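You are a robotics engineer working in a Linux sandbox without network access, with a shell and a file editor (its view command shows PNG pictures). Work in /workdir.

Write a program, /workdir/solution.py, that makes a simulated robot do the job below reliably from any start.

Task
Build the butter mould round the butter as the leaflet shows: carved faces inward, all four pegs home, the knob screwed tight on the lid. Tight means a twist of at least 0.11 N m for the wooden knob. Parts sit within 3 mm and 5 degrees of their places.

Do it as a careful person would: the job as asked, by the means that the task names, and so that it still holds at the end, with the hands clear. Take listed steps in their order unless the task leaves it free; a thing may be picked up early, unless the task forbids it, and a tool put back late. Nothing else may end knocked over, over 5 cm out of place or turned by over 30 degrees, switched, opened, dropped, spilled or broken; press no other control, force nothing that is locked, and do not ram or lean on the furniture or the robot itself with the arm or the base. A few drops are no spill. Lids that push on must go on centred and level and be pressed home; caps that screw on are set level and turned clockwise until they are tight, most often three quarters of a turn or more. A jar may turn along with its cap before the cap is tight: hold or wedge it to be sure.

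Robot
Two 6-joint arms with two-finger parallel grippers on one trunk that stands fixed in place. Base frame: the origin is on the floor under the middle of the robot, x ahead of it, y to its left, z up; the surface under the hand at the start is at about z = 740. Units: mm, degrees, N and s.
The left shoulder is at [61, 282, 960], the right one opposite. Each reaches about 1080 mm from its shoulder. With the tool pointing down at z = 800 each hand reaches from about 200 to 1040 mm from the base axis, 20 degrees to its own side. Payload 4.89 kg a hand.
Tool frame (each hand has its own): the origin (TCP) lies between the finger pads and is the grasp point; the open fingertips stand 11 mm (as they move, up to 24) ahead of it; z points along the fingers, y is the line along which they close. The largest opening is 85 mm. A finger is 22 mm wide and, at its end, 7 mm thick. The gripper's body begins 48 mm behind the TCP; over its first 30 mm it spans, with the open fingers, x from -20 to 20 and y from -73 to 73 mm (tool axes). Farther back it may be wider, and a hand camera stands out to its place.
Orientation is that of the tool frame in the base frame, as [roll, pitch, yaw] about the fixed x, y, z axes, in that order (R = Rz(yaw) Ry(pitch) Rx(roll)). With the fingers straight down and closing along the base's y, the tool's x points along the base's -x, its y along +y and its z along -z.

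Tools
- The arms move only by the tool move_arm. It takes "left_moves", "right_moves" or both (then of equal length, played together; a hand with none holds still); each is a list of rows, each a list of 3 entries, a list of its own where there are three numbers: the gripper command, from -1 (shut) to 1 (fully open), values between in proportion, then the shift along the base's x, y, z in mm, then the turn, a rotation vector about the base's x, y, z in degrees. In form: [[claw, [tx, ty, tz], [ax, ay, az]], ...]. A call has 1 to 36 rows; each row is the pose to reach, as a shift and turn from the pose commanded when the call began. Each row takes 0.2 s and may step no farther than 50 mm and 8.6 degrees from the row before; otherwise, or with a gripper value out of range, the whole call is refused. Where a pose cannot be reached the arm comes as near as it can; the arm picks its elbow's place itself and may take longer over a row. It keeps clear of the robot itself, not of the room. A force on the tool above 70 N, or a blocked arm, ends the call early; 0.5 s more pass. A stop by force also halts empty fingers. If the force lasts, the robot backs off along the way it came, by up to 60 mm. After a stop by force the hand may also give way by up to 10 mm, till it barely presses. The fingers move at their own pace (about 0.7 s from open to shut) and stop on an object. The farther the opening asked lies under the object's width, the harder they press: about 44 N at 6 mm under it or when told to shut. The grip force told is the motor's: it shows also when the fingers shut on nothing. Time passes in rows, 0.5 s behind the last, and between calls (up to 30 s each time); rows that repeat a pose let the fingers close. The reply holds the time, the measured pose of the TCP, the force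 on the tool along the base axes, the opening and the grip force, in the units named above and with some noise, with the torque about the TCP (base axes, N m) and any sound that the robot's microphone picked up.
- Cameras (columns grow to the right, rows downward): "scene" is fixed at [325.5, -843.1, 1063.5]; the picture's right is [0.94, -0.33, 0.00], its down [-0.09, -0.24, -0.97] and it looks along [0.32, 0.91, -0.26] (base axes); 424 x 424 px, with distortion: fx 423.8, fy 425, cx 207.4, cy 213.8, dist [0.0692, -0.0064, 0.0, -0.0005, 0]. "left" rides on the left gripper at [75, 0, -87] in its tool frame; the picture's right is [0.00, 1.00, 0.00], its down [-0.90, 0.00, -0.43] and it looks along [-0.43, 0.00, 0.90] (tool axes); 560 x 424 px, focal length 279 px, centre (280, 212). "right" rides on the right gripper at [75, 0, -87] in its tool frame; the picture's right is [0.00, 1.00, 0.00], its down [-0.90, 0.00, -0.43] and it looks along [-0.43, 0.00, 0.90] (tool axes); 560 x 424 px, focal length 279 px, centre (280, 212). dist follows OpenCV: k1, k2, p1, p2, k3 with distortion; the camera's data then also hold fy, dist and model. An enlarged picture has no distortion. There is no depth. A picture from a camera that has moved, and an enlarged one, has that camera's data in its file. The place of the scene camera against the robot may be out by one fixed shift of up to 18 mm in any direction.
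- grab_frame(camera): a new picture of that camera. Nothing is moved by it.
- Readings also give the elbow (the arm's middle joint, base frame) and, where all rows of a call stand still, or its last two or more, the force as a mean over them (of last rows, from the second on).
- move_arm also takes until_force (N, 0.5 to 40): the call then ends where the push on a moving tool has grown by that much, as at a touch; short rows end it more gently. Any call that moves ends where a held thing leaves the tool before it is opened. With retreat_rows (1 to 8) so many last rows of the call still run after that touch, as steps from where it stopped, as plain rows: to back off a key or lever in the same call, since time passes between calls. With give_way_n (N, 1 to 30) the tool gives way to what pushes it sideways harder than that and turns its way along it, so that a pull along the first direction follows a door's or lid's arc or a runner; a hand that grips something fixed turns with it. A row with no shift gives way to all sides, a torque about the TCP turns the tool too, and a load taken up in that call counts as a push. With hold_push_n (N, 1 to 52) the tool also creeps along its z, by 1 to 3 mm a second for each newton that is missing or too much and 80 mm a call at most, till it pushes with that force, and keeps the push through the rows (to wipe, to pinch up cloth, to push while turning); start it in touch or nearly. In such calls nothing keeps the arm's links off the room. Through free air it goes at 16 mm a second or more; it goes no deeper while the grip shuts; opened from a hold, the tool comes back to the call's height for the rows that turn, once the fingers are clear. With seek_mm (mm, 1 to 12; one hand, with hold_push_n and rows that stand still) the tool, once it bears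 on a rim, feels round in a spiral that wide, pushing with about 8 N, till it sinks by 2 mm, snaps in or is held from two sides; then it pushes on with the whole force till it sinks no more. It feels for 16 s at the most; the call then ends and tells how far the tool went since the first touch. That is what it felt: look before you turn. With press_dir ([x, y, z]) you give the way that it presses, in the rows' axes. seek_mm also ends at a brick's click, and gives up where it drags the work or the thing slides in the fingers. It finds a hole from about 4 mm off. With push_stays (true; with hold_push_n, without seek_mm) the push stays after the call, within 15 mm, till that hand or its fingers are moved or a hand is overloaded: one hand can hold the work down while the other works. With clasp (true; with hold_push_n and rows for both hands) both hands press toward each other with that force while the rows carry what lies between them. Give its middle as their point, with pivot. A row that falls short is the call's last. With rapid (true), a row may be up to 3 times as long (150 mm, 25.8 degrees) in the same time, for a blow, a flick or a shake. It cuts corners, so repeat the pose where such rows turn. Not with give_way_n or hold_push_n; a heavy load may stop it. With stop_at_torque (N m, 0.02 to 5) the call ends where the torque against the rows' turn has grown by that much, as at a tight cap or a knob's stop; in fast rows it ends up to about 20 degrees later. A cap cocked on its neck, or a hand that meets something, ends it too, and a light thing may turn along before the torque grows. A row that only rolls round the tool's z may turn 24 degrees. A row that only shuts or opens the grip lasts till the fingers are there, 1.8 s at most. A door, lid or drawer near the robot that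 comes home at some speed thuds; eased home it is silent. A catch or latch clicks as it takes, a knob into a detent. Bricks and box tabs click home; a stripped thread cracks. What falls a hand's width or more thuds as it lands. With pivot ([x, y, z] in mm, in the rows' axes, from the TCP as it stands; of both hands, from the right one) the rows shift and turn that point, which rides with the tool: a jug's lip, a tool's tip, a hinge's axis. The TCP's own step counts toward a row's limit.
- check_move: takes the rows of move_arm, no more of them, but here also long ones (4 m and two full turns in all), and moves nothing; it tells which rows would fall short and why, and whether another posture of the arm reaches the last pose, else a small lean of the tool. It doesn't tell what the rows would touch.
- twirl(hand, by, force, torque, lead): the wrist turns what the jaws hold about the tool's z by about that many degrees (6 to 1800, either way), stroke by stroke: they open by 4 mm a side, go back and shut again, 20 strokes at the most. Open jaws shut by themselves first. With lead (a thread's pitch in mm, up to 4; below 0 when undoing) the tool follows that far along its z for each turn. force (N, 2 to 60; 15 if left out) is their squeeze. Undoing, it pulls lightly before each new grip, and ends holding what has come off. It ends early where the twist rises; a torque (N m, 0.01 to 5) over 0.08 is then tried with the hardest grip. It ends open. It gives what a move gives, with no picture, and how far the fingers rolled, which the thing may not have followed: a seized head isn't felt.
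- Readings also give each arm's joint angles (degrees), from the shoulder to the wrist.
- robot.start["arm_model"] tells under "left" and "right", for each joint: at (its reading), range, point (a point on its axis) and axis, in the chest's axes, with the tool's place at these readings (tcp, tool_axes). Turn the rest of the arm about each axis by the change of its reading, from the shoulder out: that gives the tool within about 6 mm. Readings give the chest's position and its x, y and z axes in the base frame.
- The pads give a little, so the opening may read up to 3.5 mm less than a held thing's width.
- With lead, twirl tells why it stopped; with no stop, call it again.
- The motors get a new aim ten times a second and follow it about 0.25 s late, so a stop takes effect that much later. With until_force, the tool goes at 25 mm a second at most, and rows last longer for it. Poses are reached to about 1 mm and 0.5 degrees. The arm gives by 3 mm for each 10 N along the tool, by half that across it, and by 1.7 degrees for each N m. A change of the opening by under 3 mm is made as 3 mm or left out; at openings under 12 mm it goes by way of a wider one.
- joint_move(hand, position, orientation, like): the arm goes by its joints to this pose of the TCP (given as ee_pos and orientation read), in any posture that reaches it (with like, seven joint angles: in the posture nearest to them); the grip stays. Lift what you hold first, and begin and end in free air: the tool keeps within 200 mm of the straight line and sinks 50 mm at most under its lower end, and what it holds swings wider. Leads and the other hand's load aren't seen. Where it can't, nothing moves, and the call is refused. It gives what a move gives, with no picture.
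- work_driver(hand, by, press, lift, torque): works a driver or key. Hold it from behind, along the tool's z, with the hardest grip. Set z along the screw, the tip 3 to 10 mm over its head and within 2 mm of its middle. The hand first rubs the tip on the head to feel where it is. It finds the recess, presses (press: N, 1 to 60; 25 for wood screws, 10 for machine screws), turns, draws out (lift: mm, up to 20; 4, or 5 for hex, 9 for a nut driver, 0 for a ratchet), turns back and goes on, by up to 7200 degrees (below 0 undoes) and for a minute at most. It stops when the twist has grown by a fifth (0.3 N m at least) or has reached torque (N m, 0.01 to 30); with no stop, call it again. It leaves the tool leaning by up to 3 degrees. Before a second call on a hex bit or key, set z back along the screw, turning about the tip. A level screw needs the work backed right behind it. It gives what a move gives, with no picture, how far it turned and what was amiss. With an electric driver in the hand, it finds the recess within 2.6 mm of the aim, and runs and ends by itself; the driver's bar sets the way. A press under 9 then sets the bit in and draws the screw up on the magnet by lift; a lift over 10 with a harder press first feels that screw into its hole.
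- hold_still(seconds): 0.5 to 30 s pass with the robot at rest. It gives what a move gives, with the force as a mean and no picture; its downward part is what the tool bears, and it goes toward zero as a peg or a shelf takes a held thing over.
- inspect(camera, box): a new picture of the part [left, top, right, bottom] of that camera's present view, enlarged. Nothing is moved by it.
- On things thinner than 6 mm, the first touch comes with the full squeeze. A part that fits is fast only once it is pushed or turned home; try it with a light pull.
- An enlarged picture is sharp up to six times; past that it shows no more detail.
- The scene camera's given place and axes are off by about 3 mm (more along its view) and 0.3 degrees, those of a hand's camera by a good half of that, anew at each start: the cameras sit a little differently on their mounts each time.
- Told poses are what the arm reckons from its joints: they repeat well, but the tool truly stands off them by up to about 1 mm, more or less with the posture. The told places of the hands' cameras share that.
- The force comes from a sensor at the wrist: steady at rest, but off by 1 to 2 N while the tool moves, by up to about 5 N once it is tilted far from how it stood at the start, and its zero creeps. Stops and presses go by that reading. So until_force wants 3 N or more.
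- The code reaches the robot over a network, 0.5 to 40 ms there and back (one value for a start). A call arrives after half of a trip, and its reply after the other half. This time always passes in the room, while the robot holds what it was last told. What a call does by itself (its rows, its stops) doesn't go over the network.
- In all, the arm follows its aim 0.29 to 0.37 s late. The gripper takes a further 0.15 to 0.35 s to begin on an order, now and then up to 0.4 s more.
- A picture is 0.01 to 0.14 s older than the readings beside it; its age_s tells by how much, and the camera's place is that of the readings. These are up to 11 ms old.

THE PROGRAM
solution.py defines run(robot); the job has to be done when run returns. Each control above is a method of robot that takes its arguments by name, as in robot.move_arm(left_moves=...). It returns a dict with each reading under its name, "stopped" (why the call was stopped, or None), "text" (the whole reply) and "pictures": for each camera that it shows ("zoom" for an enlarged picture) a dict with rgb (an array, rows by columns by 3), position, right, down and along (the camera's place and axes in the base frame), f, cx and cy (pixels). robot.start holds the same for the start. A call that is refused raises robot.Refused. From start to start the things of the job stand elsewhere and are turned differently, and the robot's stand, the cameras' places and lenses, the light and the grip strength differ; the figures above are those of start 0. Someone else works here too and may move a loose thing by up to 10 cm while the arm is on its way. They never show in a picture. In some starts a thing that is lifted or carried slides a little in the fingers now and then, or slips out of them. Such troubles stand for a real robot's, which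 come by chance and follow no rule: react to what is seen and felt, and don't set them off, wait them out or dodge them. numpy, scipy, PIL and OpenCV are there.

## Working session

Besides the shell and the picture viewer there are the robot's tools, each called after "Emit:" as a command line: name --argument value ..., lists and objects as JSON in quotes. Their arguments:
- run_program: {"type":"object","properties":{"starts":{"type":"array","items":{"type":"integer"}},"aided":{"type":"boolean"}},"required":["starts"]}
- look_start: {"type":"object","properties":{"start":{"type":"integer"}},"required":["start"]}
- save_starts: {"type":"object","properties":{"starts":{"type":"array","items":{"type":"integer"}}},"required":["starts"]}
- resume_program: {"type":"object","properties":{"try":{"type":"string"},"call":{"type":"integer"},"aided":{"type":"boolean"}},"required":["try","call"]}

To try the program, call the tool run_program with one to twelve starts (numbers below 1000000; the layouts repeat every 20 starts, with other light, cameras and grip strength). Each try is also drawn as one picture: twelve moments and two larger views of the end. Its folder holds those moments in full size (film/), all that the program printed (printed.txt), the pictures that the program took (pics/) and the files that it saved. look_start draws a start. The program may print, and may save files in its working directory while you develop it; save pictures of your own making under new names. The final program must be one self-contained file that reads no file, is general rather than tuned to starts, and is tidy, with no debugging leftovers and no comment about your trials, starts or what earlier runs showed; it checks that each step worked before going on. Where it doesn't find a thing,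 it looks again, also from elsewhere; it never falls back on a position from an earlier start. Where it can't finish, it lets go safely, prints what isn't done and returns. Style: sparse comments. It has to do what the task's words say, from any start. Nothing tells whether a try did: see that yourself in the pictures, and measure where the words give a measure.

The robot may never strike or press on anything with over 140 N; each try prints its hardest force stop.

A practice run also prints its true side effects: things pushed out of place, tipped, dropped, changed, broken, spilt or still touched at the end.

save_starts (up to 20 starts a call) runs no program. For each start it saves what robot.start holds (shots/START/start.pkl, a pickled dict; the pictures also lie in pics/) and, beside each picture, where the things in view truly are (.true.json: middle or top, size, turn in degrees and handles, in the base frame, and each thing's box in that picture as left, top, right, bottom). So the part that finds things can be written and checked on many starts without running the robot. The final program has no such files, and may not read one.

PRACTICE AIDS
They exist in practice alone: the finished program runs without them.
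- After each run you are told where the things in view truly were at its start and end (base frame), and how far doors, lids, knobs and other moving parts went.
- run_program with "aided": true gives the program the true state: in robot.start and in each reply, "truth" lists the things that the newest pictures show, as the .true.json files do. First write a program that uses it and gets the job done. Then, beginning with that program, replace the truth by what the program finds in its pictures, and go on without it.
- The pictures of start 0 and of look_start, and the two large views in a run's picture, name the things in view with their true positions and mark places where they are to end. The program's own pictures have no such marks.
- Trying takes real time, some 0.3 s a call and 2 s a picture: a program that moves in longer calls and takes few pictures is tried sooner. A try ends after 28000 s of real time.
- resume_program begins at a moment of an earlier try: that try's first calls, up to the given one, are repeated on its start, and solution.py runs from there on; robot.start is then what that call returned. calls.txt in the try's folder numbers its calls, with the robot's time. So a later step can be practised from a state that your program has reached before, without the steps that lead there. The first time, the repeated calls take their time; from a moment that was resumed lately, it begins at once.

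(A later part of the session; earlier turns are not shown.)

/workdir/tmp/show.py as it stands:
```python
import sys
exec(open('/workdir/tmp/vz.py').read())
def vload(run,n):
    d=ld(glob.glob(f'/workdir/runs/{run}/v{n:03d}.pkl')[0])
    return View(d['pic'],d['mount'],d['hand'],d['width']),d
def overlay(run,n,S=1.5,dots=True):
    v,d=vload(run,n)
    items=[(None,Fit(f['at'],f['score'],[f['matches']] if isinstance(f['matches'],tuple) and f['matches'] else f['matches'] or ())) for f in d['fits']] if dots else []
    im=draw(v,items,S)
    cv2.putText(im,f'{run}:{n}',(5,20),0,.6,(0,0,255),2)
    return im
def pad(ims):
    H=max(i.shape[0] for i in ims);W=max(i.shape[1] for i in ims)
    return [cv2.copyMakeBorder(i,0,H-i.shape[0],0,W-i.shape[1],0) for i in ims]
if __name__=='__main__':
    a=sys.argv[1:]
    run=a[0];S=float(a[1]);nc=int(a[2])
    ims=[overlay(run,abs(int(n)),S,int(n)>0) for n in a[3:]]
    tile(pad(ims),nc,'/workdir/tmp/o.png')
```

View /workdir/tmp/o.png

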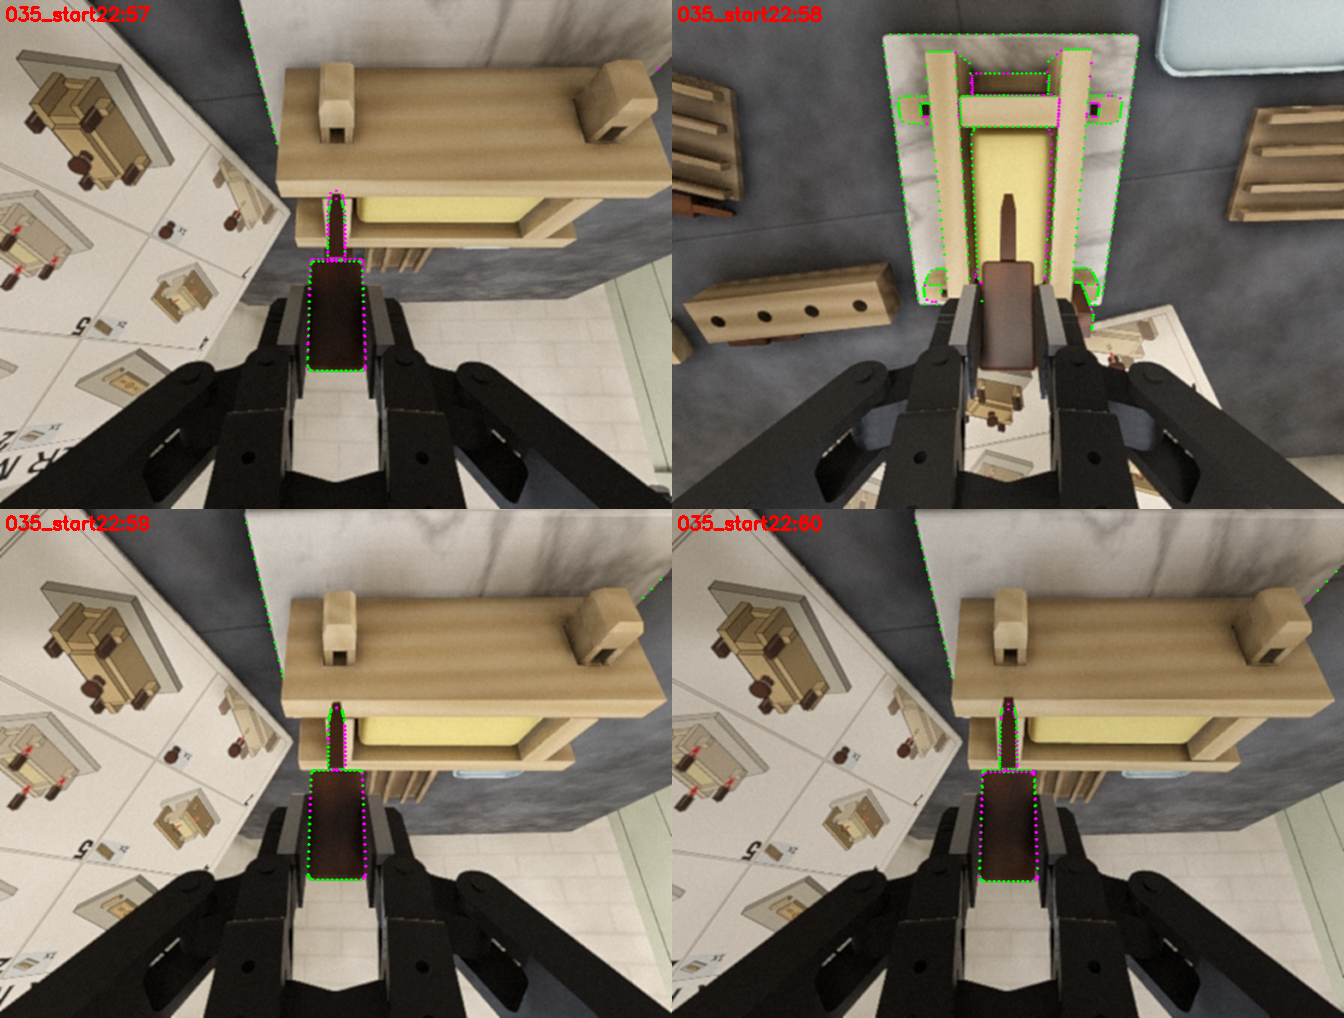

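```bash
cd /workdir; awk '/INJECTED DROP peg/{f=1} f' runs/035_start23/log.txt | grep -v -E "^  view|fit (BED|END|SIDE|BUTTER)|^    end|grip [0-9.]+ ->|^> (review|choose)|feel short -?0\.[0-9]  off" | cut -c1-300 | head -110
```

```text
    INJECTED DROP peg [ 770.2 -217.4  827.1   90.2    6.2] call 207
Trying again: the peg slipped out of the fingers
> add_peg right 1 -1 t=352 call 207 real 948
    plan 2 right [ 766.1 -273.3  747.    92.4    0. ] direct True grip 1 w 11 lean 0 tilt 0
    fit PEG    0.81/69 d [-0.7 -0.7  0.   0.   0.  -2.7] err [0.4 1.  0.5] yaw -0.3 tilt 0
    INJECTED DROP peg [ 755.8 -272.3  818.7   90.     4.4] call 219
Trying again: the peg slipped out of the fingers
> add_peg right 1 -1 t=370 call 219 real 999
    plan 2 right [ 765.5 -321.3  747.    92.4    0. ] direct True grip 1 w 11 lean 0 tilt 0
    fit PEG    0.71/69 d [-0.1 -0.3  0.   0.   0.  -2.8] err [0.4 1.3 0.5] yaw -0.5 tilt 0
    INJECTED DROP peg [ 755.6 -321.2  810.7   89.7    5.1] call 230
Trying again: the peg slipped out of the fingers
> add_peg right 1 -1 t=385 call 230 real 1044
> survey right t=385 call 230 real 1044
    search 0.86 0.70 0.66 0.68
    leads [ 823.3 -204.6  745.5  131.5   90. ] err [-0.2  1.7 -0.5] yaw -65.5 tilt 90 [ 766.8 -221.8  748.4  -90.     0. ] err [-0.2  2.2  1.9] yaw -0.0 tilt 0 [ 923.9 -214.7  747.8   14.1   90. ] err [-1.   1.  -0.2] yaw 79.1 tilt 92 [ 765.9 -177.   746.8   90.4    0. ] err [-0.1  2.   0.3] yaw 0.4
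    plan 13 right [ 766.8 -221.8  748.4  -90.     0. ] direct True grip 1 w 11 lean 0 tilt 0
    fit PEG    0.74/68 d [-0.2 -0.5  0.  -0.   0.   0.8] err [-0.4  1.7  1.9] yaw 0.8 tilt 0
    fit PEG    0.62/74 d [ 0.   0.  -1.9  0.  -0.  -0. ] err [ 0.7  0.2 -0.6] yaw 0.4 tilt 0
    fit PEG    0.69/72 d [-1.8  0.  -0.6  0.  -1.7 -0. ] err [0.2 0.1 0.8] yaw 0.4 tilt 0
    feel short 18.5 STOP off [ 0.2 -0.2 18.5] F [0.1, 0.1, 1.7] call 253
    fit PEG    0.81/46 d [0.7 0.1 0.  0.  0.  0.1] err [0.1 1.9 0.3] yaw 0.4 tilt 0
> add_peg right 1 1 t=450 call 259 real 1260
> survey right t=450 call 259 real 1261
    search 0.86 0.69 0.65
    search 0.75 0.66 0.57
    leads [ 824.1 -204.   748.9  -66.2   91.3] err [0.1 2.2 2. ] yaw -83.2 tilt 90 [ 765.6 -177.   747.5  -90.2    0. ] err [-0.4  2.   1. ] yaw -0.2 tilt 0 [ 526.5 -439.3  747.1  124.7   60. ] err [-213.  -240.   -18.6] yaw 34.7 tilt 0
    plan 12 right [ 765.6 -177.   747.5  -90.2    0. ] direct True grip 1 w 11 lean 0 tilt 0
    fit PEG    0.71/69 d [ 0.  -0.1  0.  -0.   0.   0.8] err [-0.4  2.   1. ] yaw 0.6 tilt 0
    fit PEG    0.72/75 d [ 0.   0.  -1.7  0.  -0.  -0. ] err [ 0.5  0.6 -1.3] yaw 0.4 tilt 0
    feel short 17.8 STOP off [ 0.4  0.5 17.8] F [0.2, -0.6, 1.7] call 291
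    fit PEG    0.87/46 d [ 0.6 -0.5  0.   0.   0.   0.1] err [0.8 1.4 0.3] yaw -0.5 tilt 0
    fit PEG    0.78/49 d [ 0.5  0.6  0.   0.   0.  -0.2] err [0.8 1.8 0.3] yaw 0.1 tilt 0
> add_peg right -1 -1 t=549 call 297 real 1563
> survey right t=549 call 297 real 1563
    search 0.85 0.64
    search 0.74
    leads [ 824.2 -204.   749.7  -63.5   91.9] err [0.2 2.1 2.4] yaw -80.5 tilt 90
    plan 119 right [ 824.2 -204.   749.7  -63.5   91.9] direct False grip 79 w 77 lean 90 tilt 11
    fit PEG    0.61/120 d [-1.8 -2.6  0.   0.   0.   0.8] err [-1.5 -0.4  2.4] yaw -79.7 tilt 90
> set_aside right t=635 call 323 real 1806
    put down at [ 668.2 -366.   745.5  151.1   90. ] hand [ 668.  -404.5  755.4   -0.     0. ]
    fit PEG    0.42/121 d [ 0.   0.  -0.8 -0.  -0.   0. ] err [-0.9  0.5  2.6] yaw 46.4 tilt 88
    fit PEG    0.83/122 d [ 4.1  0.  -4.3 -0.   9.   0. ] err [ 1.7  0.6 -0.8] yaw 89.7 tilt 88
    feel short 14.2 STOP off [ 0.2  0.7 14.2] F [0.0, -0.6, 0.8] call 330
    plan 37 right [ 668.2 -366.   745.5  151.1   90. ] direct True grip 36 w 22 lean 35 tilt 55
    fit PEG    0.90/105 d [-1.3  2.1 -0.   0.  -0.  -0.2] err [ 0.9  1.5 -0.5] yaw -29.0 tilt 90
    fit PEG    0.60/98 d [ 0. -0.  3. -0. -0.  0.] err [-0.  -0.7  0.9] yaw 0.2 tilt 0
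    fit PEG    0.87/99 d [ 3.3 -0.  -1.  -0.  -0.9  0. ] err [-1.1  4.7 -0.2] yaw 0.2 tilt 0
    feel short 19.2 STOP off [ 0.5  0.  19.2] F [-0.5, 0.0, 0.9] call 351
    fit PEG    0.84/47 d [ 0.3 -0.5  0.   0.   0.   0.1] err [1.2 0.9 0.3] yaw -0.4 tilt 0
    fit PEG    0.83/48 d [-0.  -0.3  0.   0.   0.   0.8] err [0.9 1.5 0.3] yaw 0.9 tilt 0
    fit PEG    0.81/34 d [ 0.7 -2.8  0.   0.   0.  -0.1] err [-0.5  2.   0.3] yaw 0.2 tilt 0
> add_peg right -1 1 t=704 call 357 real 1978
> survey right t=704 call 357 real 1978
    search 0.69
    search
    leads
> survey right t=746 call 375 real 2084
    search 0.62
    search
    leads
> survey right t=806 call 393 real 2228
    search 0.58
    search
    leads
    detect PEG 0.50/85@553,-401 0.21/121@794,-248 0.04/56@545,-81 0.03/79@676,-53
    detect PEG 0.47/75@571,-391 0.21/87@825,-250 0.06/93@844,-161 0.03/38@554,-73 0.01/27@677,-50
    detect PEG 0.59/91@860,-256 0.13/97@763,-689 0.10/106@822,-689 0.06/92@858,-173 0.04/93@700,-684
    detect PEG 0.24/121@811,108 0.09/104@863,64 0.06/124@854,-10 0.05/123@830,-132 0.04/45@656,49
    detect PEG 0.64/62@561,-423 0.41/93@484,-764 0.27/96@509,-727 0.21/112@606,-800 0.19/92@428,-711 0.15/108@684,-710 0.11/98@607,-707
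    plan 1 right [ 561.6 -423.6  747.    35.6    0. ] direct True grip 0 w 11 lean 0 tilt 0
    fit PEG    0.22/68 d [ 0.1 -0.1  0.   0.   0.  -1.4] err [  14.7 -342.7  -33.5] yaw 23.2 tilt 0
    detect PEG 0.53/67@560,-416 0.21/75@798,-277 0.12/107@580,-729 0.10/89@485,-686 0.07/105@545,-682 0.06/113@626,-682
> survey right t=910 call 427 real 2511
    search 0.76
    search
    leads
    detect PEG 0.54/81@553,-407 0.44/126@527,-708 0.31/73@227,-361 0.14/130@587,-685 0.09/124@548,-679
    detect PEG 0.65/63@568,-400 0.44/94@830,-259 0.29/102@332,-577 0.08/125@677,-682 0.04/76@359,-370
    plan 0 right [ 568.2 -400.5  747.    -0.2    0. ] direct True grip 0 w 11 lean 0 tilt 0
    fit PEG    0.25/77 d [-2.1  1.6  0.   0.   0.   5.2] err [  19.1 -317.9  -33.5] yaw -6.0 tilt 0
    detect PEG 0.60/66@559,-407 0.26/102@799,-273 0.12/104@600,-715 0.07/122@670,-709
> survey right t=997 call 454 real 2779
    search 0.69
    search
    leads
    detect PEG 0.56/84@860,-257 0.39/89@596,-404 0.12/124@828,-684 0.11/110@789,-679 0.09/124@614,-671
    detect PEG 0.84/22@713,-47 0.41/115@549,-372 0.06/107@770,-208 0.01/48@674,-52 0.01/35@541,-80
    detect PEG 0.30/100@331,-278 0.17/97@816,-212 0.11/92@858,-18 0.07/110@574,-341 0.07/107@843,-138 0.04/22@677,-50
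    detect PEG 0.33/118@596,-368 0.22/80@846,-211 0.03/27@681,-53 0.00/101@980,-60
> survey right t=1082 call 480 real 3117
    search 0.66
    search
    leads
> survey right t=1124 call 497 real 3292
    search
    leads
> survey right t=1158 call 506 real 3413
    search 0.63
    search
    leads
> survey right t=1226 call 524 real 3640
    search
    leads
> survey right t=1257 call 533 real 3749
    search 0.63
    search
    leads
> survey right t=1328 call 552 real 3988
```

```bash
cd /workdir; awk '/INJECTED DROP peg/{f=1} f' runs/035_start24/log.txt | grep -v -E "^  view|fit (BED|END|SIDE|BUTTER)|^    end|grip [0-9.]+ ->|^> (review|choose)|feel short -?0\.[0-9]  off" | cut -c1-200 | head -90
```

```text
    INJECTED DROP peg [ 708.5 -274.7  822.1   91.3    2.9] call 225
Trying again: the peg slipped out of the fingers
> add_peg right -1 -1 t=382 call 225 real 1029
    plan 3 right [ 709.9 -326.6  747.    92.8    0. ] direct True grip 1 w 11 lean 0 tilt 0
    fit PEG    0.78/68 d [ 0.2 -0.3  0.   0.   0.  -1.3] err [0.1 0.1 0.5] yaw -0.6 tilt 0
    INJECTED DROP peg [ 704.6 -314.9  838.9   92.9   19.1] call 236
Trying again: the peg slipped out of the fingers
> add_peg right -1 -1 t=396 call 236 real 1072
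> survey right t=396 call 236 real 1072
    search 0.70 0.68 0.67 0.65
    leads [ 663.5 -344.2  745.5   78.6   90. ] err [-0.1  0.2 -0.5] yaw 26.6 tilt 90 [ 708.1 -276.7  746.9  -83.9    0. ] err [0.1 0.3 0.4] yaw 2.1 tilt 0 [ 707.4 -181.   747.   -88.4    1.5] err [0.7
    plan 13 right [ 708.1 -276.7  746.9  -83.9    0. ] direct True grip 0 w 11 lean 0 tilt 0
    fit PEG    0.77/69 d [ 0.2 -0.6  0.  -0.   0.  -2.5] err [ 0.3 -0.3  0.4] yaw -0.4 tilt 0
    INJECTED DROP peg [ 731.  -307.7  842.3  -83.2   25.9] call 256
Trying again: the peg slipped out of the fingers
> add_peg right -1 -1 t=451 call 256 real 1237
> survey right t=451 call 256 real 1237
    search 0.73 0.72 0.69 0.70
    leads [ 706.4 -228.8  747.8  -92.2    0. ] err [0.4 0.2 1.3] yaw -0.2 tilt 0 [ 738.  -125.4  751.   -78.6   90. ] err [0.6 0.9 0. ] yaw 0.4 tilt 90 [ 704.6 -180.2  747.6  -87.5    2.3] err [-0.5  
    plan 21 right [ 706.4 -228.8  747.8  -92.2    0. ] direct True grip 14 w 22 lean 0 tilt 0
    fit PEG    0.70/74 d [ 0.  -0.1  0.   0.  -0.  -0.7] err [0.4 0.  1.3] yaw -0.9 tilt 0
    INJECTED DROP peg [ 714.2 -262.6  806.2  -92.9    8.1] call 275
Trying again: the peg slipped out of the fingers
> add_peg right -1 -1 t=497 call 275 real 1359
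> survey right t=497 call 275 real 1360
    search 0.76 0.71 0.67 0.69
    leads [ 717.6 -247.2  786.6   94.5   90. ] err [0.  0.4 0.6] yaw 62.5 tilt 90 [ 737.6 -125.5  751.   101.8   90. ] err [0.4 0.8 0. ] yaw 0.8 tilt 90 [ 663.4 -344.   745.5  -24.3   90. ] err [-0.1 
    plan 16 right [ 705.5 -181.4  747.6  -91.3    0. ] direct True grip 14 w 22 lean 0 tilt 0
    fit PEG    0.79/74 d [ 0.4  0.2  0.  -0.   0.   1.1] err [0.9 0.8 1.1] yaw -0.2 tilt 0
    fit PEG    0.67/80 d [ 0.   0.  -0.2  0.  -0.   0. ] err [ 0.1 -0.1  0.5] yaw -0.2 tilt 0
    feel short 19.8 STOP off [ 0.1  0.6 19.8] F [0.0, -0.7, 2.4] call 298
    fit PEG    0.85/47 d [-0.4  0.3  0.   0.   0.   0.3] err [ 0.3 -0.4  0.3] yaw 0.4 tilt 0
> add_peg right 1 -1 t=566 call 304 real 1576
> survey right t=566 call 304 real 1576
    search 0.76 0.70 0.67
    leads [ 717.6 -247.3  786.4   91.6   90. ] err [0.1 0.3 0.4] yaw 59.6 tilt 90 [ 737.6 -125.6  751.   101.6   90. ] err [0.4 0.7 0. ] yaw 0.6 tilt 90 [ 663.4 -344.2  745.5   25.4   90. ] err [-0.  
    plan 52 right [ 717.6 -247.3  786.4   91.6   90. ] direct True grip 46 w 22 lean 45 tilt 45
    fit PEG    0.73/104 d [-0.6  0.1 -0.  -0.  -0.  -0.9] err [-0.4  0.5  0.4] yaw 58.8 tilt 90
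    fit PEG    0.71/100 d [ 0.   0.  -1.1 -0.  -0.   0. ] err [-0.1 -0.6 -0.4] yaw 0.2 tilt 1
    fit PEG    0.90/100 d [ 0.4 -0.  -3.9 -0.  -3.4 -0. ] err [ 2.3  3.7 -0.8] yaw 0.2 tilt 1
    fit PEG    0.95/23 d [-0.5  0.  -0.   0.   0.  -0.2] err [ 0.7 -0.6  0.3] yaw 0.2 tilt 0
    fit PEG    0.89/100 d [ 0. -0. -0.  0. -0. -0.] err [ 2.4  3.4 -1.1] yaw -0.1 tilt 3
    fit PEG    0.90/100 d [ 0.5 -0.  -0.6  0.   0.1 -0. ] err [ 2.8  4.  -1.2] yaw -0.1 tilt 3
    feel short 47.0 STOP off [ 0.6  1.  47. ] F [1.6, 0.8, 0.1] call 337
    !! call 338 t 656.4 move_arm ['the right tool went since the first touch: [-1.2, 2.5, -2.7]'] 85.2 21.9
    fit PEG    0.65/100 d [ 0.  -0.   0.1 -0.  -0.   0. ] err [ 1.3  2.8 -4.5] yaw -0.9 tilt 2
    fit PEG    0.89/100 d [ 2.8 -0.1  2.6 -0.1 -0.5  0. ] err [ 1.8  3.6 -0.5] yaw -0.9 tilt 2
    fit PEG    0.96/24 d [-0.3 -0.9  0.   0.   0.  -0. ] err [ 1.3 -0.7  0.3] yaw 0.2 tilt 0
    fit PEG    0.92/100 d [-0.   0.  -0.3  0.   0.  -0. ] err [ 2.5  3.6 -0.8] yaw -1.0 tilt 2
    fit PEG    0.91/100 d [ 0.2  0.  -0.3  0.   0.4 -0. ] err [ 2.4  3.4 -0.8] yaw -1.0 tilt 2
    feel short 47.9 STOP off [ 0.1  0.2 47.9] F [1.4, -0.2, 3.1] call 353
    !! call 354 t 695.3 move_arm ['the right tool went since the first touch: [2.1, 0.8, -1.4]'] 85.2 21.9
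    fit PEG    0.78/100 d [ 0.  0.  2.  0. -0. -0.] err [ 1.4  2.6 -0.6] yaw 0.1 tilt 2
    fit PEG    0.84/100 d [ 3.2  0.1  0.9  0.1  3.3 -0. ] err [ 1.6  3.2 -0.7] yaw 0.1 tilt 2
    fit PEG    0.96/24 d [ 0.1 -0.3  0.   0.   0.  -0. ] err [ 1.5 -0.4  0.3] yaw 0.2 tilt 0
    fit PEG    0.88/100 d [-0.  -0.  -4.3 -0.  -0.  -0. ] err [ 2.5  5.3 -0.5] yaw 0.1 tilt 2
    fit PEG    0.88/100 d [-1.8 -0.  -4.  -0.  -2.2 -0. ] err [ 2.6  5.3 -0.5] yaw 0.1 tilt 2
    fit PEG    0.88/100 d [-0.   0.  -0.5  0.   0.  -0. ] err [ 3.   5.4 -1. ] yaw 0.1 tilt 2
    fit PEG    0.88/100 d [-2.5  0.1 -0.1  0.  -3.  -0. ] err [ 3.   5.5 -1. ] yaw 0.1 tilt 2
    feel short 19.0 STOP off [ 0.1  0.2 19. ] F [0.9, 0.4, 1.6] call 372
    fit PEG    0.81/47 d [1.  1.3 0.  0.  0.  0.5] err [1.1 0.1 0.3] yaw -0.3 tilt 0
    fit PEG    0.90/33 d [-0.2  1.8 -0.   0.   0.  -0. ] err [1.  0.6 0.3] yaw 0.1 tilt 0
> add_peg right -1 1 t=733 call 378 real 2115
> survey right t=733 call 378 real 2115
    search 0.70 0.69
    leads [ 737.9 -125.2  751.   -78.7   90. ] err [0.4 1.  0. ] yaw 0.3 tilt 90 [ 663.3 -344.2  745.5  -34.9   90. ] err [-0.1  0.5 -0.5] yaw -86.9 tilt 90
    plan 49 right [ 663.3 -344.2  745.5  -34.9   90. ] direct True grip 37 w 22 lean 35 tilt 55
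    fit PEG    0.84/105 d [-0.1  0.3  0.   0.  -0.  -0.4] err [-0.2  0.8 -0.5] yaw -87.3 tilt 90
    fit PEG    0.62/99 d [ 0.   0.  -0.1  0.  -0.  -0. ] err [-0.4 -0.3  0.3] yaw 0.1 tilt 0
    fit PEG    0.90/102 d [ 1.6 -0.1 -6.4 -0.  -3.5 -0. ] err [ 3.1  5.8 -2.7] yaw 0.0 tilt 0
    fit PEG    0.89/102 d [ 0.  -0.   0.1 -0.   0.  -0. ] err [ 3.7  6.1 -2.3] yaw 0.1 tilt 3
    fit PEG    0.89/101 d [ 0.5 -0.   0.1 -0.   0.6 -0. ] err [ 3.7  6.1 -2.4] yaw 0.1 tilt 3
    feel short 21.0 STOP off [ 0.3  0.  21. ] F [2.7, 1.6, 2.2] call 411
    !! call 412 t 820.3 move_arm ['the right tool went since the first touch: [-1.5, -2.0, -2.5]'] 85.2 21.9
    fit PEG    0.91/101 d [ 0.  -0.   4.4  0.  -0.  -0. ] err [ 2.4  4.2 -2. ] yaw -0.1 tilt 4
    fit PEG    0.92/101 d [ 1.2 -0.   3.7  0.   0.9 -0. ] err [ 2.7  4.8 -2.3] yaw -0.1 tilt 4
    feel short 22.4 STOP off [ 0.5  0.2 22.4] F [1.5, 0.4, 1.6] call 418
    !! call 419 t 846.2 move_arm ['the right tool went since the first touch: [1.2, 0.1, -2.1]'] 85.2 21.9
    fit PEG    0.83/100 d [ 0.  -0.   3.3 -0.  -0.   0. ] err [ 2.3  4.1 -0.6] yaw -0.2 tilt 7
    fit PEG    0.86/99 d [ 1.9 -0.   2.6 -0.   1.9 -0. ] err [ 2.7  4.8 -1. ] yaw -0.2 tilt 7
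    feel short 22.4 STOP off [-0.2  0.2 22.4] F [3.2, 1.5, 2.4] call 425
    !! call 426 t 872.2 move_arm ['the right tool went since the first touch: [1.7, 4.4, -2.9]'] 85.2 21.9
    fit PEG    0.78/98 d [-0.   0.   4.2  0.   0.  -0. ] err [ 2.8  4.4 -0.1] yaw -0.2 tilt 13
    fit PEG    0.81/98 d [ 2.1  0.   4.5  0.   3.7 -0. ] err [2.5 3.8 0. ] yaw -0.2 tilt 13
    fit PEG    0.80/98 d [-0.   0.   0.1  0.   0.  -0. ] err [ 2.   3.9 -0.2] yaw -0.2 tilt 9
    fit PEG    0.82/98 d [ 0.6  0.   0.2  0.   1.2 -0. ] err [ 1.9  3.7 -0.2] yaw -0.2 tilt 9
    feel short 24.0 STOP off [ 0.2  0.4 24. ] F [1.3, 0.4, 2.5] call 434
    !! call 435 t 900.5 move_arm ['the right tool went since the first touch: [-1.9, -7.8, -54.8]', 'stopped in row 3 (right hand): it sank and bears again, or is held from two sides; the commanded po
    fit PEG    0.00/35 d [-1.4  1.1  0.   0.   0.   0.3] err [ -3.8 -14.8  -0.7] yaw -1.1 tilt 0
    fit PEG    0.00/35 d [-1.5  1.6  0.   0.   0.   4. ] err [ -3.9 -15.3  -0.7] yaw 2.6 tilt 0
```

```bash
cd /workdir; grep -E "^  view|search|survey" runs/035_start23/log.txt | awk '/survey right t=704/{f=1} f' | head -12 | cut -c1-150; n=$(grep -E "^  view" runs/035_start23/log.txt | awk '{split($5,a," "); if ($5+0>357){print $2; exit}}'); echo $n; python3 tmp/show.py 035_start23 0.8 4 $(seq $n $((n+7)))
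```

```text
> survey right t=704 call 357 real 1978
  view 69 t=711 call 360 right at [ 807.3 -273.4 1029.6 -137.2    0.4] w 85.2 ff 0.2 f 279
  view 70 t=715 call 362 right at [ 708.  -270.  1030.1  -47.1    0.2] w 85.2 ff 0.0 f 279
  view 71 t=718 call 364 right at [ 704.1 -368.7 1030.    42.8    0. ] w 85.2 ff 0.0 f 279
  view 72 t=722 call 366 right at [ 802.6 -372.4 1030.1  132.7    0.4] w 85.2 ff 0.1 f 279
    search 0.69
  view 73 t=736 call 369 right at [ 864.2 -160.3 1029.7 -129.1    0.2] w 85.2 ff 0.1 f 279
  view 74 t=739 call 371 right at [ 766.  -170.3 1030.6  -39.3    0.4] w 85.2 ff 0.0 f 279
  view 75 t=743 call 373 right at [ 776.  -268.9 1030.2   50.6    0.1] w 85.2 ff 0.1 f 279
  view 76 t=746 call 375 right at [ 874.2 -258.9 1029.8  141.1    0.2] w 85.2 ff 0.1 f 279
    search
> survey right t=746 call 375 real 2084
69
```

View /workdir/tmp/o.png

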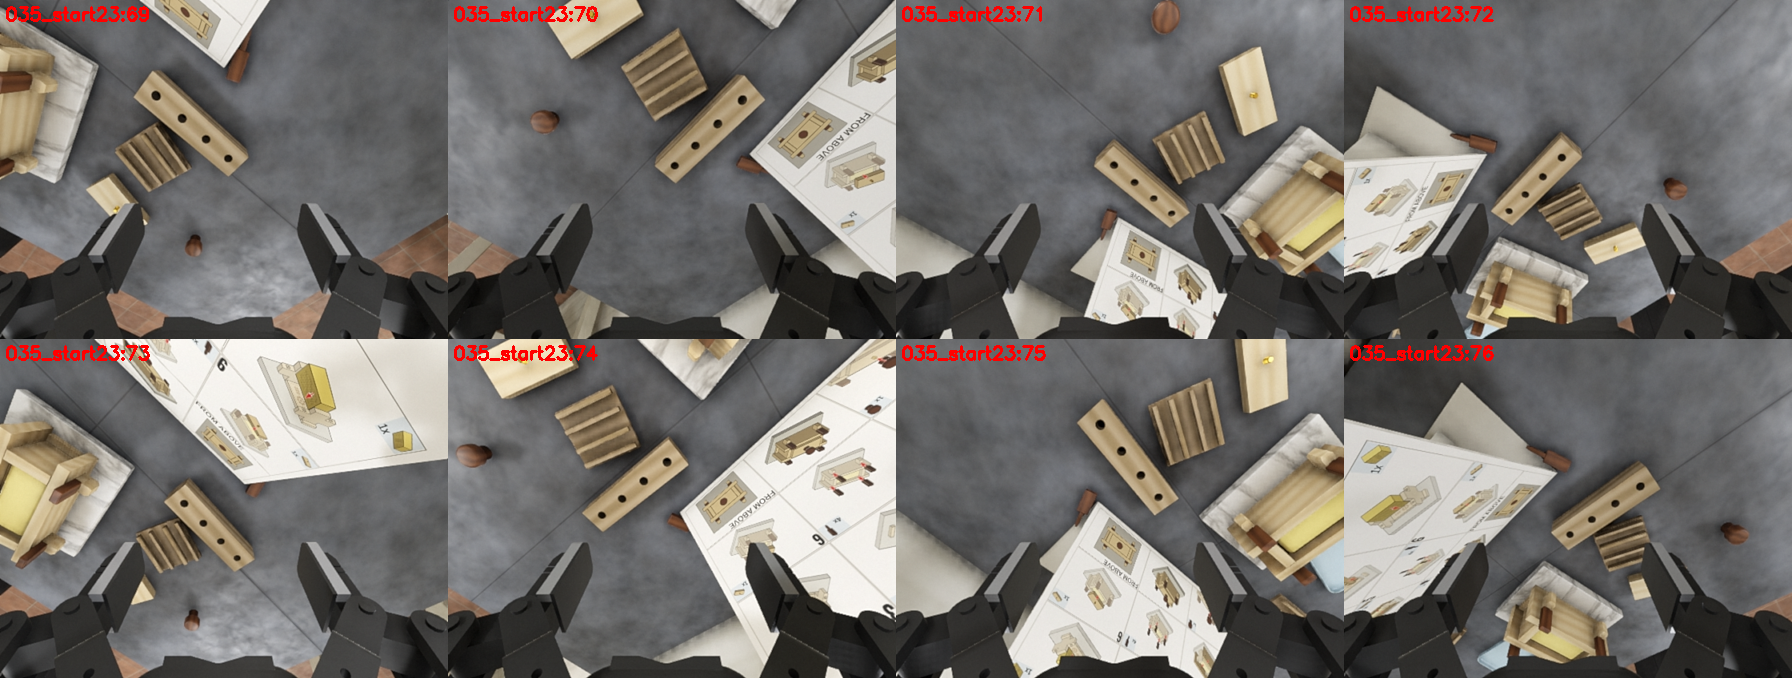

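```bash
cd /workdir; for s in 26 28; do echo == $s; awk '/INJECTED DROP/{f=1} f' runs/035_start$s/log.txt | grep -v -E "^  view|fit (BED)|^    end|grip [0-9.]+ ->|^> (review|choose|survey|set_a)|feel short -?0\.[0-9]  off|search" | cut -c1-170 | head -64; done
```

```text
== 26
    INJECTED DROP end board [ 495.9 -279.8  838.1   23.7   19.2] call 34
Trying again: the end board slipped out of the fingers
> add_end right 1 t=64 call 34 real 175
    leads [ 580.9 -250.8  747.9 -154.9    0. ] err [-0.1  0.2  0.4] yaw 0.1 tilt 0 [ 481.  -288.3  748.    18.1   90. ] err [-0.6  1.1  0. ] yaw -20.9 tilt 90
    plan 25 right [ 580.9 -250.8  747.9 -154.9    0. ] direct True grip 14 w 16 lean 0 tilt 0
    fit END    0.87/150 d [ 0.5 -0.5  0.  -0.   0.   0.1] err [ 0.4 -0.3  0.4] yaw 0.2 tilt 0
    INJECTED DROP end board [ 568.6 -255.1  807.9 -155.2   13.3] call 54
Trying again: the end board slipped out of the fingers
> add_end right 1 t=108 call 54 real 294
    leads [ 480.5 -288.7  748.  -161.9   88.6] err [-1.1  0.6  0.9] yaw -20.9 tilt 90 [ 584.6 -214.1  755.3   32.7   65.9] err [-0.1  0.7 -0.4] yaw 29.7 tilt 66
    plan 103 right [ 584.6 -214.1  755.3   32.7   65.9] direct False grip 24 w 56 lean 30 tilt 38
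    fit END    0.81/241 d [-0.2 -0.7  0.   0.   0.  -0.2] err [-0.3  0.1 -0.4] yaw 29.5 tilt 66
Trying again: the fingers did not get round the end board
> add_end right 1 t=153 call 72 real 413
    leads [ 565.6 -213.1  753.7    9.2   93.8] err [-1.4 -0.2 -0.8] yaw -22.8 tilt 95 [ 480.6 -288.9  748.    18.    88.4] err [-1.1  0.5  1.1] yaw -21.0 tilt 90
    plan 198 right [ 480.6 -288.9  748.    18.    88.4] direct False grip 40 w 27.8 lean 90 tilt 2
    fit END    0.81/106 d [ 0.4  0.4  0.   0.  -0.   0.2] err [-0.7  0.9  1.1] yaw -20.8 tilt 90
    put down at [ 428.1 -515.6  748.  -135.    90. ] hand [ 419.8 -453.8  765.2  -45.     0. ]
    fit END    0.86/57 d [-0.  -0.  -0.7 -0.   0.   0. ] err [ 0.1 -0.1 -0. ] yaw 1.1 tilt 92
    fit END    0.86/57 d [-0.1 -0.  -0.4 -0.   0.2  0. ] err [-0.   0.1  0.1] yaw 1.1 tilt 92
    feel short 16.1 STOP off [-0.1 -0.1 16.1] F [0.4, -0.9, -1.2] call 96
    plan 91 right [ 428.1 -515.6  748.  -135.    90. ] direct False grip 23 w 56 lean 45 tilt 45
    fit END    0.85/233 d [-0.3  0.7  0.   0.   0.   0.1] err [-0.7  0.6  0. ] yaw -45.9 tilt 90
    put down at [364.6  85.9 740.  -90.    0. ] hand [364.6  71.  817.4  90.   45. ]
    fit END    0.56/212 d [ 0.  -0.   1.5 -0.  -0.   0. ] err [ 0.2 -2.1  0.6] yaw 0.1 tilt 0
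    fit END    0.75/211 d [ 0.8  0.   0.2 -0.  -0.8  0. ] err [ 0.1 -0.1  0.4] yaw 0.1 tilt 0
    feel short 14.9 STOP off [ 0.5  0.1 14.9] F [2.1, 3.5, -1.3] call 117
    plan 1 right [364.6  85.9 740.  -90.    0. ] direct True grip 4 w 16 lean 0 tilt 0
    fit END    0.93/151 d [ 0.8 -1.   0.   0.   0.   0.1] err [ 0.4 -0.2  0.5] yaw 0.1 tilt 0
    fit END    0.75/105 d [ 0.  -0.   0.5  0.  -0.   0. ] err [-0.6  0.6  0.8] yaw -0.4 tilt 0
    feel short 20.3 STOP off [ 0.1  0.1 20.3] F [0.5, -0.2, -0.6] call 134
    fit END    0.90/165 d [-0.2 -0.5  0.   0.   0.   0.4] err [-0.3  0.6 -0.5] yaw -0.2 tilt 0
> add_end right -1 t=293 call 140 real 803
    leads [ 565.4 -212.8  753.6 -170.9   93.6] err [-1.6  0.  -0.7] yaw -22.9 tilt 95
    plan 202 right [ 565.4 -212.8  753.6 -170.9   93.6] direct False grip 40 w 27.8 lean 90 tilt 4
    fit END    0.61/107 d [ 0.8 -1.3 -0.   0.   0.   0.7] err [-0.8 -1.3 -0.7] yaw -22.2 tilt 95
    put down at [ 423.1 -490.6  748.  -135.    90. ] hand [ 414.4 -428.4  765.3  -45.     0. ]
    fit END    0.66/56 d [-0.   0.   0.1  0.  -0.  -0. ] err [ 0.4 -0.1 -0.3] yaw -15.8 tilt 91
    fit END    0.71/56 d [-0.6  0.   1.1  0.   0.  -0. ] err [-0.   0.3  0.6] yaw -15.8 tilt 91
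    feel short 14.9 STOP off [ 0.2 -0.3 14.9] F [0.6, -0.8, -0.5] call 165
    plan 91 right [ 423.1 -490.6  748.  -135.    90. ] direct False grip 23 w 56 lean 45 tilt 45
    fit END    0.84/233 d [-0.1  0.2  0.   0.   0.  -0.1] err [-0.5  0.1  0. ] yaw -56.1 tilt 90
    put down at [354.6  65.9 740.  -90.    0. ] hand [354.6  50.6 817.2  90.   45. ]
    fit END    0.57/212 d [ 0.  -0.   0.9 -0.  -0.   0. ] err [-0.3 -1.2  0.9] yaw 0.1 tilt 0
    fit END    0.70/212 d [ 0.4 -0.  -0.3 -0.1 -1.2  0.1] err [-0.3  0.8  0.6] yaw 0.1 tilt 0
    feel short 14.6 STOP off [ 0.3  0.2 14.6] F [2.1, 3.7, -1.1] call 186
    plan 1 right [354.6  65.9 740.  -90.    0. ] direct True grip 4 w 16 lean 0 tilt 0
    fit END    0.92/151 d [ 0.9 -1.1  0.   0.   0.  -0. ] err [ 0.5 -0.2  0.5] yaw -0.0 tilt 0
    fit END    0.75/133 d [-0. -0. -6. -0. -0.  0.] err [ 0.   0.2 -0.7] yaw 0.4 tilt 0
    feel short 20.2 STOP off [ 0.3  0.2 20.2] F [0.2, -1.2, 0.6] call 203
    fit END    0.89/165 d [ 0.1 -0.   0.   0.   0.  -0. ] err [-0.3  0.6 -0.5] yaw -0.2 tilt 0
    fit END    0.79/240 d [-0.5 -0.2  0.   0.   0.  -0. ] err [-0.3  0.4 -0.5] yaw 0.4 tilt 0
> add_butter right t=427 call 209 real 1231
    detect BUTTER 0.98/88@485,251 0.52/103@651,234
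    plan 1 left [485.7 251.6 744.   58.7   0. ] direct True grip 4 w 48 lean 0 tilt 0
    fit BUTTER 0.82/88 d [-0.2  0.   0.   0.   0.   0. ] err [-0.4  0.6  0.5] yaw -0.3 tilt 0
    INJECTED DROP butter [479.4 254.5 805.1  58.4  18.4] call 223
Trying again: the butter slipped out of the fingers
> add_butter left t=451 call 223 real 1294
    leads [ 479.6  253.3  745.1 -123.5    0. ] err [-1.4  0.3  1.6] yaw 0.5 tilt 0
    plan 23 left [ 479.6  253.3  745.1 -123.5    0. ] direct True grip 5 w 48 lean 0 tilt 0
    fit BUTTER 0.94/88 d [ 0.3 -0.4  0.   0.  -0.  -0. ] err [-1.1 -0.1  1.6] yaw 0.4 tilt 0
    fit BUTTER 0.47/76 d [ 0.  -0.  -5.6  0.  -0.  -0. ] err [-0.8  0.4 -4.6] yaw 0.4 tilt 0
    fit BUTTER 0.63/72 d [ 0.2 -0.  -6.2  0.  -0.8 -0. ] err [-0.5  0.3 -5.1] yaw 0.4 tilt 0
== 28
    INJECTED DROP end board [ 517.8 -240.4  802.8  177.2   12.9] call 34
Trying again: the end board slipped out of the fingers
> add_end right 1 t=64 call 34 real 168
    leads [ 591.1 -261.4  747.9   -2.2    0. ] err [0.1 0.6 0.4] yaw -0.2 tilt 0 [ 502.2 -200.5  748.  -177.6   90. ] err [-0.2  0.9  0. ] yaw -43.6 tilt 90
    plan 31 right [ 591.1 -261.4  747.9   -2.2    0. ] direct True grip 14 w 16 lean 0 tilt 0
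    fit END    0.91/151 d [ 0.7 -0.7  0.   0.  -0.  -0.2] err [ 0.8 -0.1  0.4] yaw -0.4 tilt 0
    INJECTED DROP end board [ 564.6 -264.8  834.6   -2.2   11. ] call 54
Trying again: the end board slipped out of the fingers
> add_end right 1 t=111 call 54 real 283
    leads [ 528.5 -312.7  771.3   -6.5  107.8] err [ 0.1  0.6 -0.2] yaw -4.5 tilt 109 [ 501.9 -200.8  748.  -177.9   90. ] err [-0.5  0.8  0. ] yaw -45.9 tilt 90
    plan 187 right [ 528.5 -312.7  771.3   -6.5  107.8] direct False grip 40 w 27.8 lean 90 tilt 18
    fit END    0.67/107 d [1.7 0.1 0.  0.  0.  0.6] err [ 1.8  0.8 -0.2] yaw -3.9 tilt 109
    put down at [ 413.1 -546.4  748.  -135.    90. ] hand [ 404.5 -484.2  765.5  -45.     0. ]
    fit END    0.75/51 d [ 0.  -0.   0.8 -0.  -0.   0. ] err [ 0.  -1.1  0.5] yaw 17.1 tilt 91
    fit END    0.75/52 d [-0.  -0.   0.9 -0.   0.2  0. ] err [-0.  -1.1  0.5] yaw 17.1 tilt 91
    feel short 13.3 STOP off [ 0.1  0.2 13.3] F [0.1, -0.4, 0.9] call 79
    plan 91 right [ 413.1 -546.4  748.  -135.    90. ] direct False grip 23 w 56 lean 45 tilt 45
    fit END    0.13/234 d [-4.7 -2.3  0.   0.   0.  -0.5] err [-18.2  60.8   0. ] yaw -73.5 tilt 90
    leads [ 426.5 -609.3  748.  -134.1   90. ] err [-0.4  0.6  0. ] yaw -72.1 tilt 90 [ 426.8 -203.4  748.  -177.7   90. ] err [-0.7  1.1  0. ] yaw -45.7 tilt 90
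    plan 121 right [ 426.5 -609.3  748.  -134.1   90. ] direct False grip 23 w 56 lean 45 tilt 45
    fit END    0.85/233 d [-0.2 -1.6 -0.   0.   0.  -0.1] err [-0.7 -1.   0. ] yaw -72.2 tilt 90
    put down at [ 603.1 -496.4  740.   135.     0. ] hand [ 592.2 -485.5  817.2  -45.    45. ]
    fit END    0.65/212 d [ 0.   0.   0.8  0.  -0.  -0. ] err [-0.3  0.6 -0.4] yaw 0.0 tilt 0
    fit END    0.75/212 d [ 0.5 -0.  -0.2 -0.  -0.6 -0. ] err [ 0.6 -0.5 -0.7] yaw -0.0 tilt 0
    feel short 13.8 STOP off [ 0.2 -0.  13.8] F [-0.1, -1.1, 1.9] call 115
    plan 1 right [ 603.1 -496.4  740.   135.     0. ] direct True grip 5 w 16 lean 0 tilt 0
    fit END    0.91/152 d [-0.5  0.6  0.   0.   0.  -0.1] err [0.5 0.3 0.5] yaw -0.1 tilt 0
    fit END    0.73/134 d [-0.  -0.1 -7.  -0.  -0.   0. ] err [ 0.5 -0.5 -0.8] yaw -0.4 tilt 0
    feel short 20.1 STOP off [-0.  -0.1 20.1] F [-0.6, -1.0, 1.4] call 132
    fit END    0.89/165 d [-0.6  0.4  0.   0.   0.   0.1] err [-0.6 -0.2 -0.5] yaw 0.0 tilt 0
> add_end right -1 t=307 call 138 real 811
    leads [ 502.3 -200.7  748.     2.4   90. ] err [-0.2  0.7  0. ] yaw -45.6 tilt 90
    plan 183 right [ 427.3 -203.9  748.     2.4   90. ] direct False grip 20 w 56 lean 60 tilt 30
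    fit END    0.74/205 d [-0.6 -0.9  0.  -0.   0.  -0. ] err [-0.8 -0.2  0. ] yaw -45.6 tilt 90
    put down at [ 594.6 -469.8  740.   -45.     0. ] hand [ 583.  -458.3  811.1  -45.    60. ]
    fit END    0.63/131 d [ 0.   0.   0.3  0.  -0.  -0. ] err [-0.6  0.3 -0.5] yaw -0.1 tilt 180
    fit END    0.77/130 d [ 0.4 -0.  -0.4 -0.  -0.9  0. ] err [ 0.2 -0.6 -0.3] yaw -0.2 tilt 180
    feel short 14.0 STOP off [-0.1  0.5 14. ] F [-1.3, -1.9, 1.5] call 164
    plan 1 right [ 594.6 -469.8  740.   -45.     0. ] direct True grip 4 w 16 lean 0 tilt 0
    fit END    0.88/152 d [-1.   1.1  0.   0.   0.  -0.3] err [-0.4 -0.7  0.5] yaw -0.3 tilt 180
    !! call 175 t 389.8 move_arm ['stopped in row 3 (right hand): the held thing left the tool; the commanded pose is now the measured one'] 85.1 0.0
Trying again: the end board slipped out of the fingers
> add_end right -1 t=391 call 176 real 1044
    leads [ 577.8 -520.   740.   114.5    0. ] 
    plan 10 right [ 577.8 -520.   740.   114.5    0. ] direct True grip 5 w 16 lean 0 tilt 0
    fit END    0.91/152 d [ 0.4 -0.7  0.  -0.  -0.   0. ] 
    !! call 194 t 427.9 move_arm ['heard: thud', 'stopped in row 4 (right hand): the held thing left the tool; the commanded pose is now the measured one'] 85.1 0.0
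Trying again: the end board slipped out of the fingers
> add_end right -1 t=429 call 195 real 1147
    leads [ 596.9 -517.5  748.   116.1   90. ] err [-0.6  0.9  0. ] yaw -59.9 tilt 90
    plan 115 right [ 596.9 -517.5  748.   116.1   90. ] direct False grip 25 w 56 lean 30 tilt 60
    fit END    0.79/241 d [-0.9  0.6  0.   0.  -0.   0.1] err [-1.5  1.4  0. ] yaw -59.7 tilt 90
    put down at [ 511.8 -422.7  740.   135.     0. ] hand [ 502.8 -413.7  824.7  -45.    30. ]
    fit END    0.33/224 d [-0.   0.   0.1  0.  -0.  -0. ] err [-2.   1.3 -1.3] yaw 0.2 tilt 176
    fit END    0.83/213 d [ 0.3 -0.1  0.6 -0.  -3.5 -0.1] err [-0.  -0.7  0.2] yaw 0.1 tilt 176
    feel short 13.9 STOP off [ 0.2 -0.1 13.9] F [-0.5, -0.4, 1.4] call 232
    plan 1 right [ 511.8 -422.7  740.   135.     0. ] direct True grip 5 w 16 lean 0 tilt 0
    fit END    0.89/152 d [ 0.6 -0.3  0.   0.   0.   0.1] err [0.4 0.  0.5] yaw 0.1 tilt 180
    fit END    0.68/114 d [-0.  -0.   0.5 -0.   0.   0. ] err [0.  0.2 0.8] yaw -0.1 tilt 180
    feel short 20.5 STOP off [-0.1  0.1 20.5] F [-0.2, -0.9, 0.8] call 249
    fit END    0.87/165 d [-0.1 -0.   0.   0.   0.   0. ] 
    fit END    0.79/240 d [-0.4 -0.2  0.   0.   0.  -0.1] 
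> add_butter right t=557 call 255 real 1503
    detect BUTTER 0.98/90@512,299 0.49/102@638,263
```

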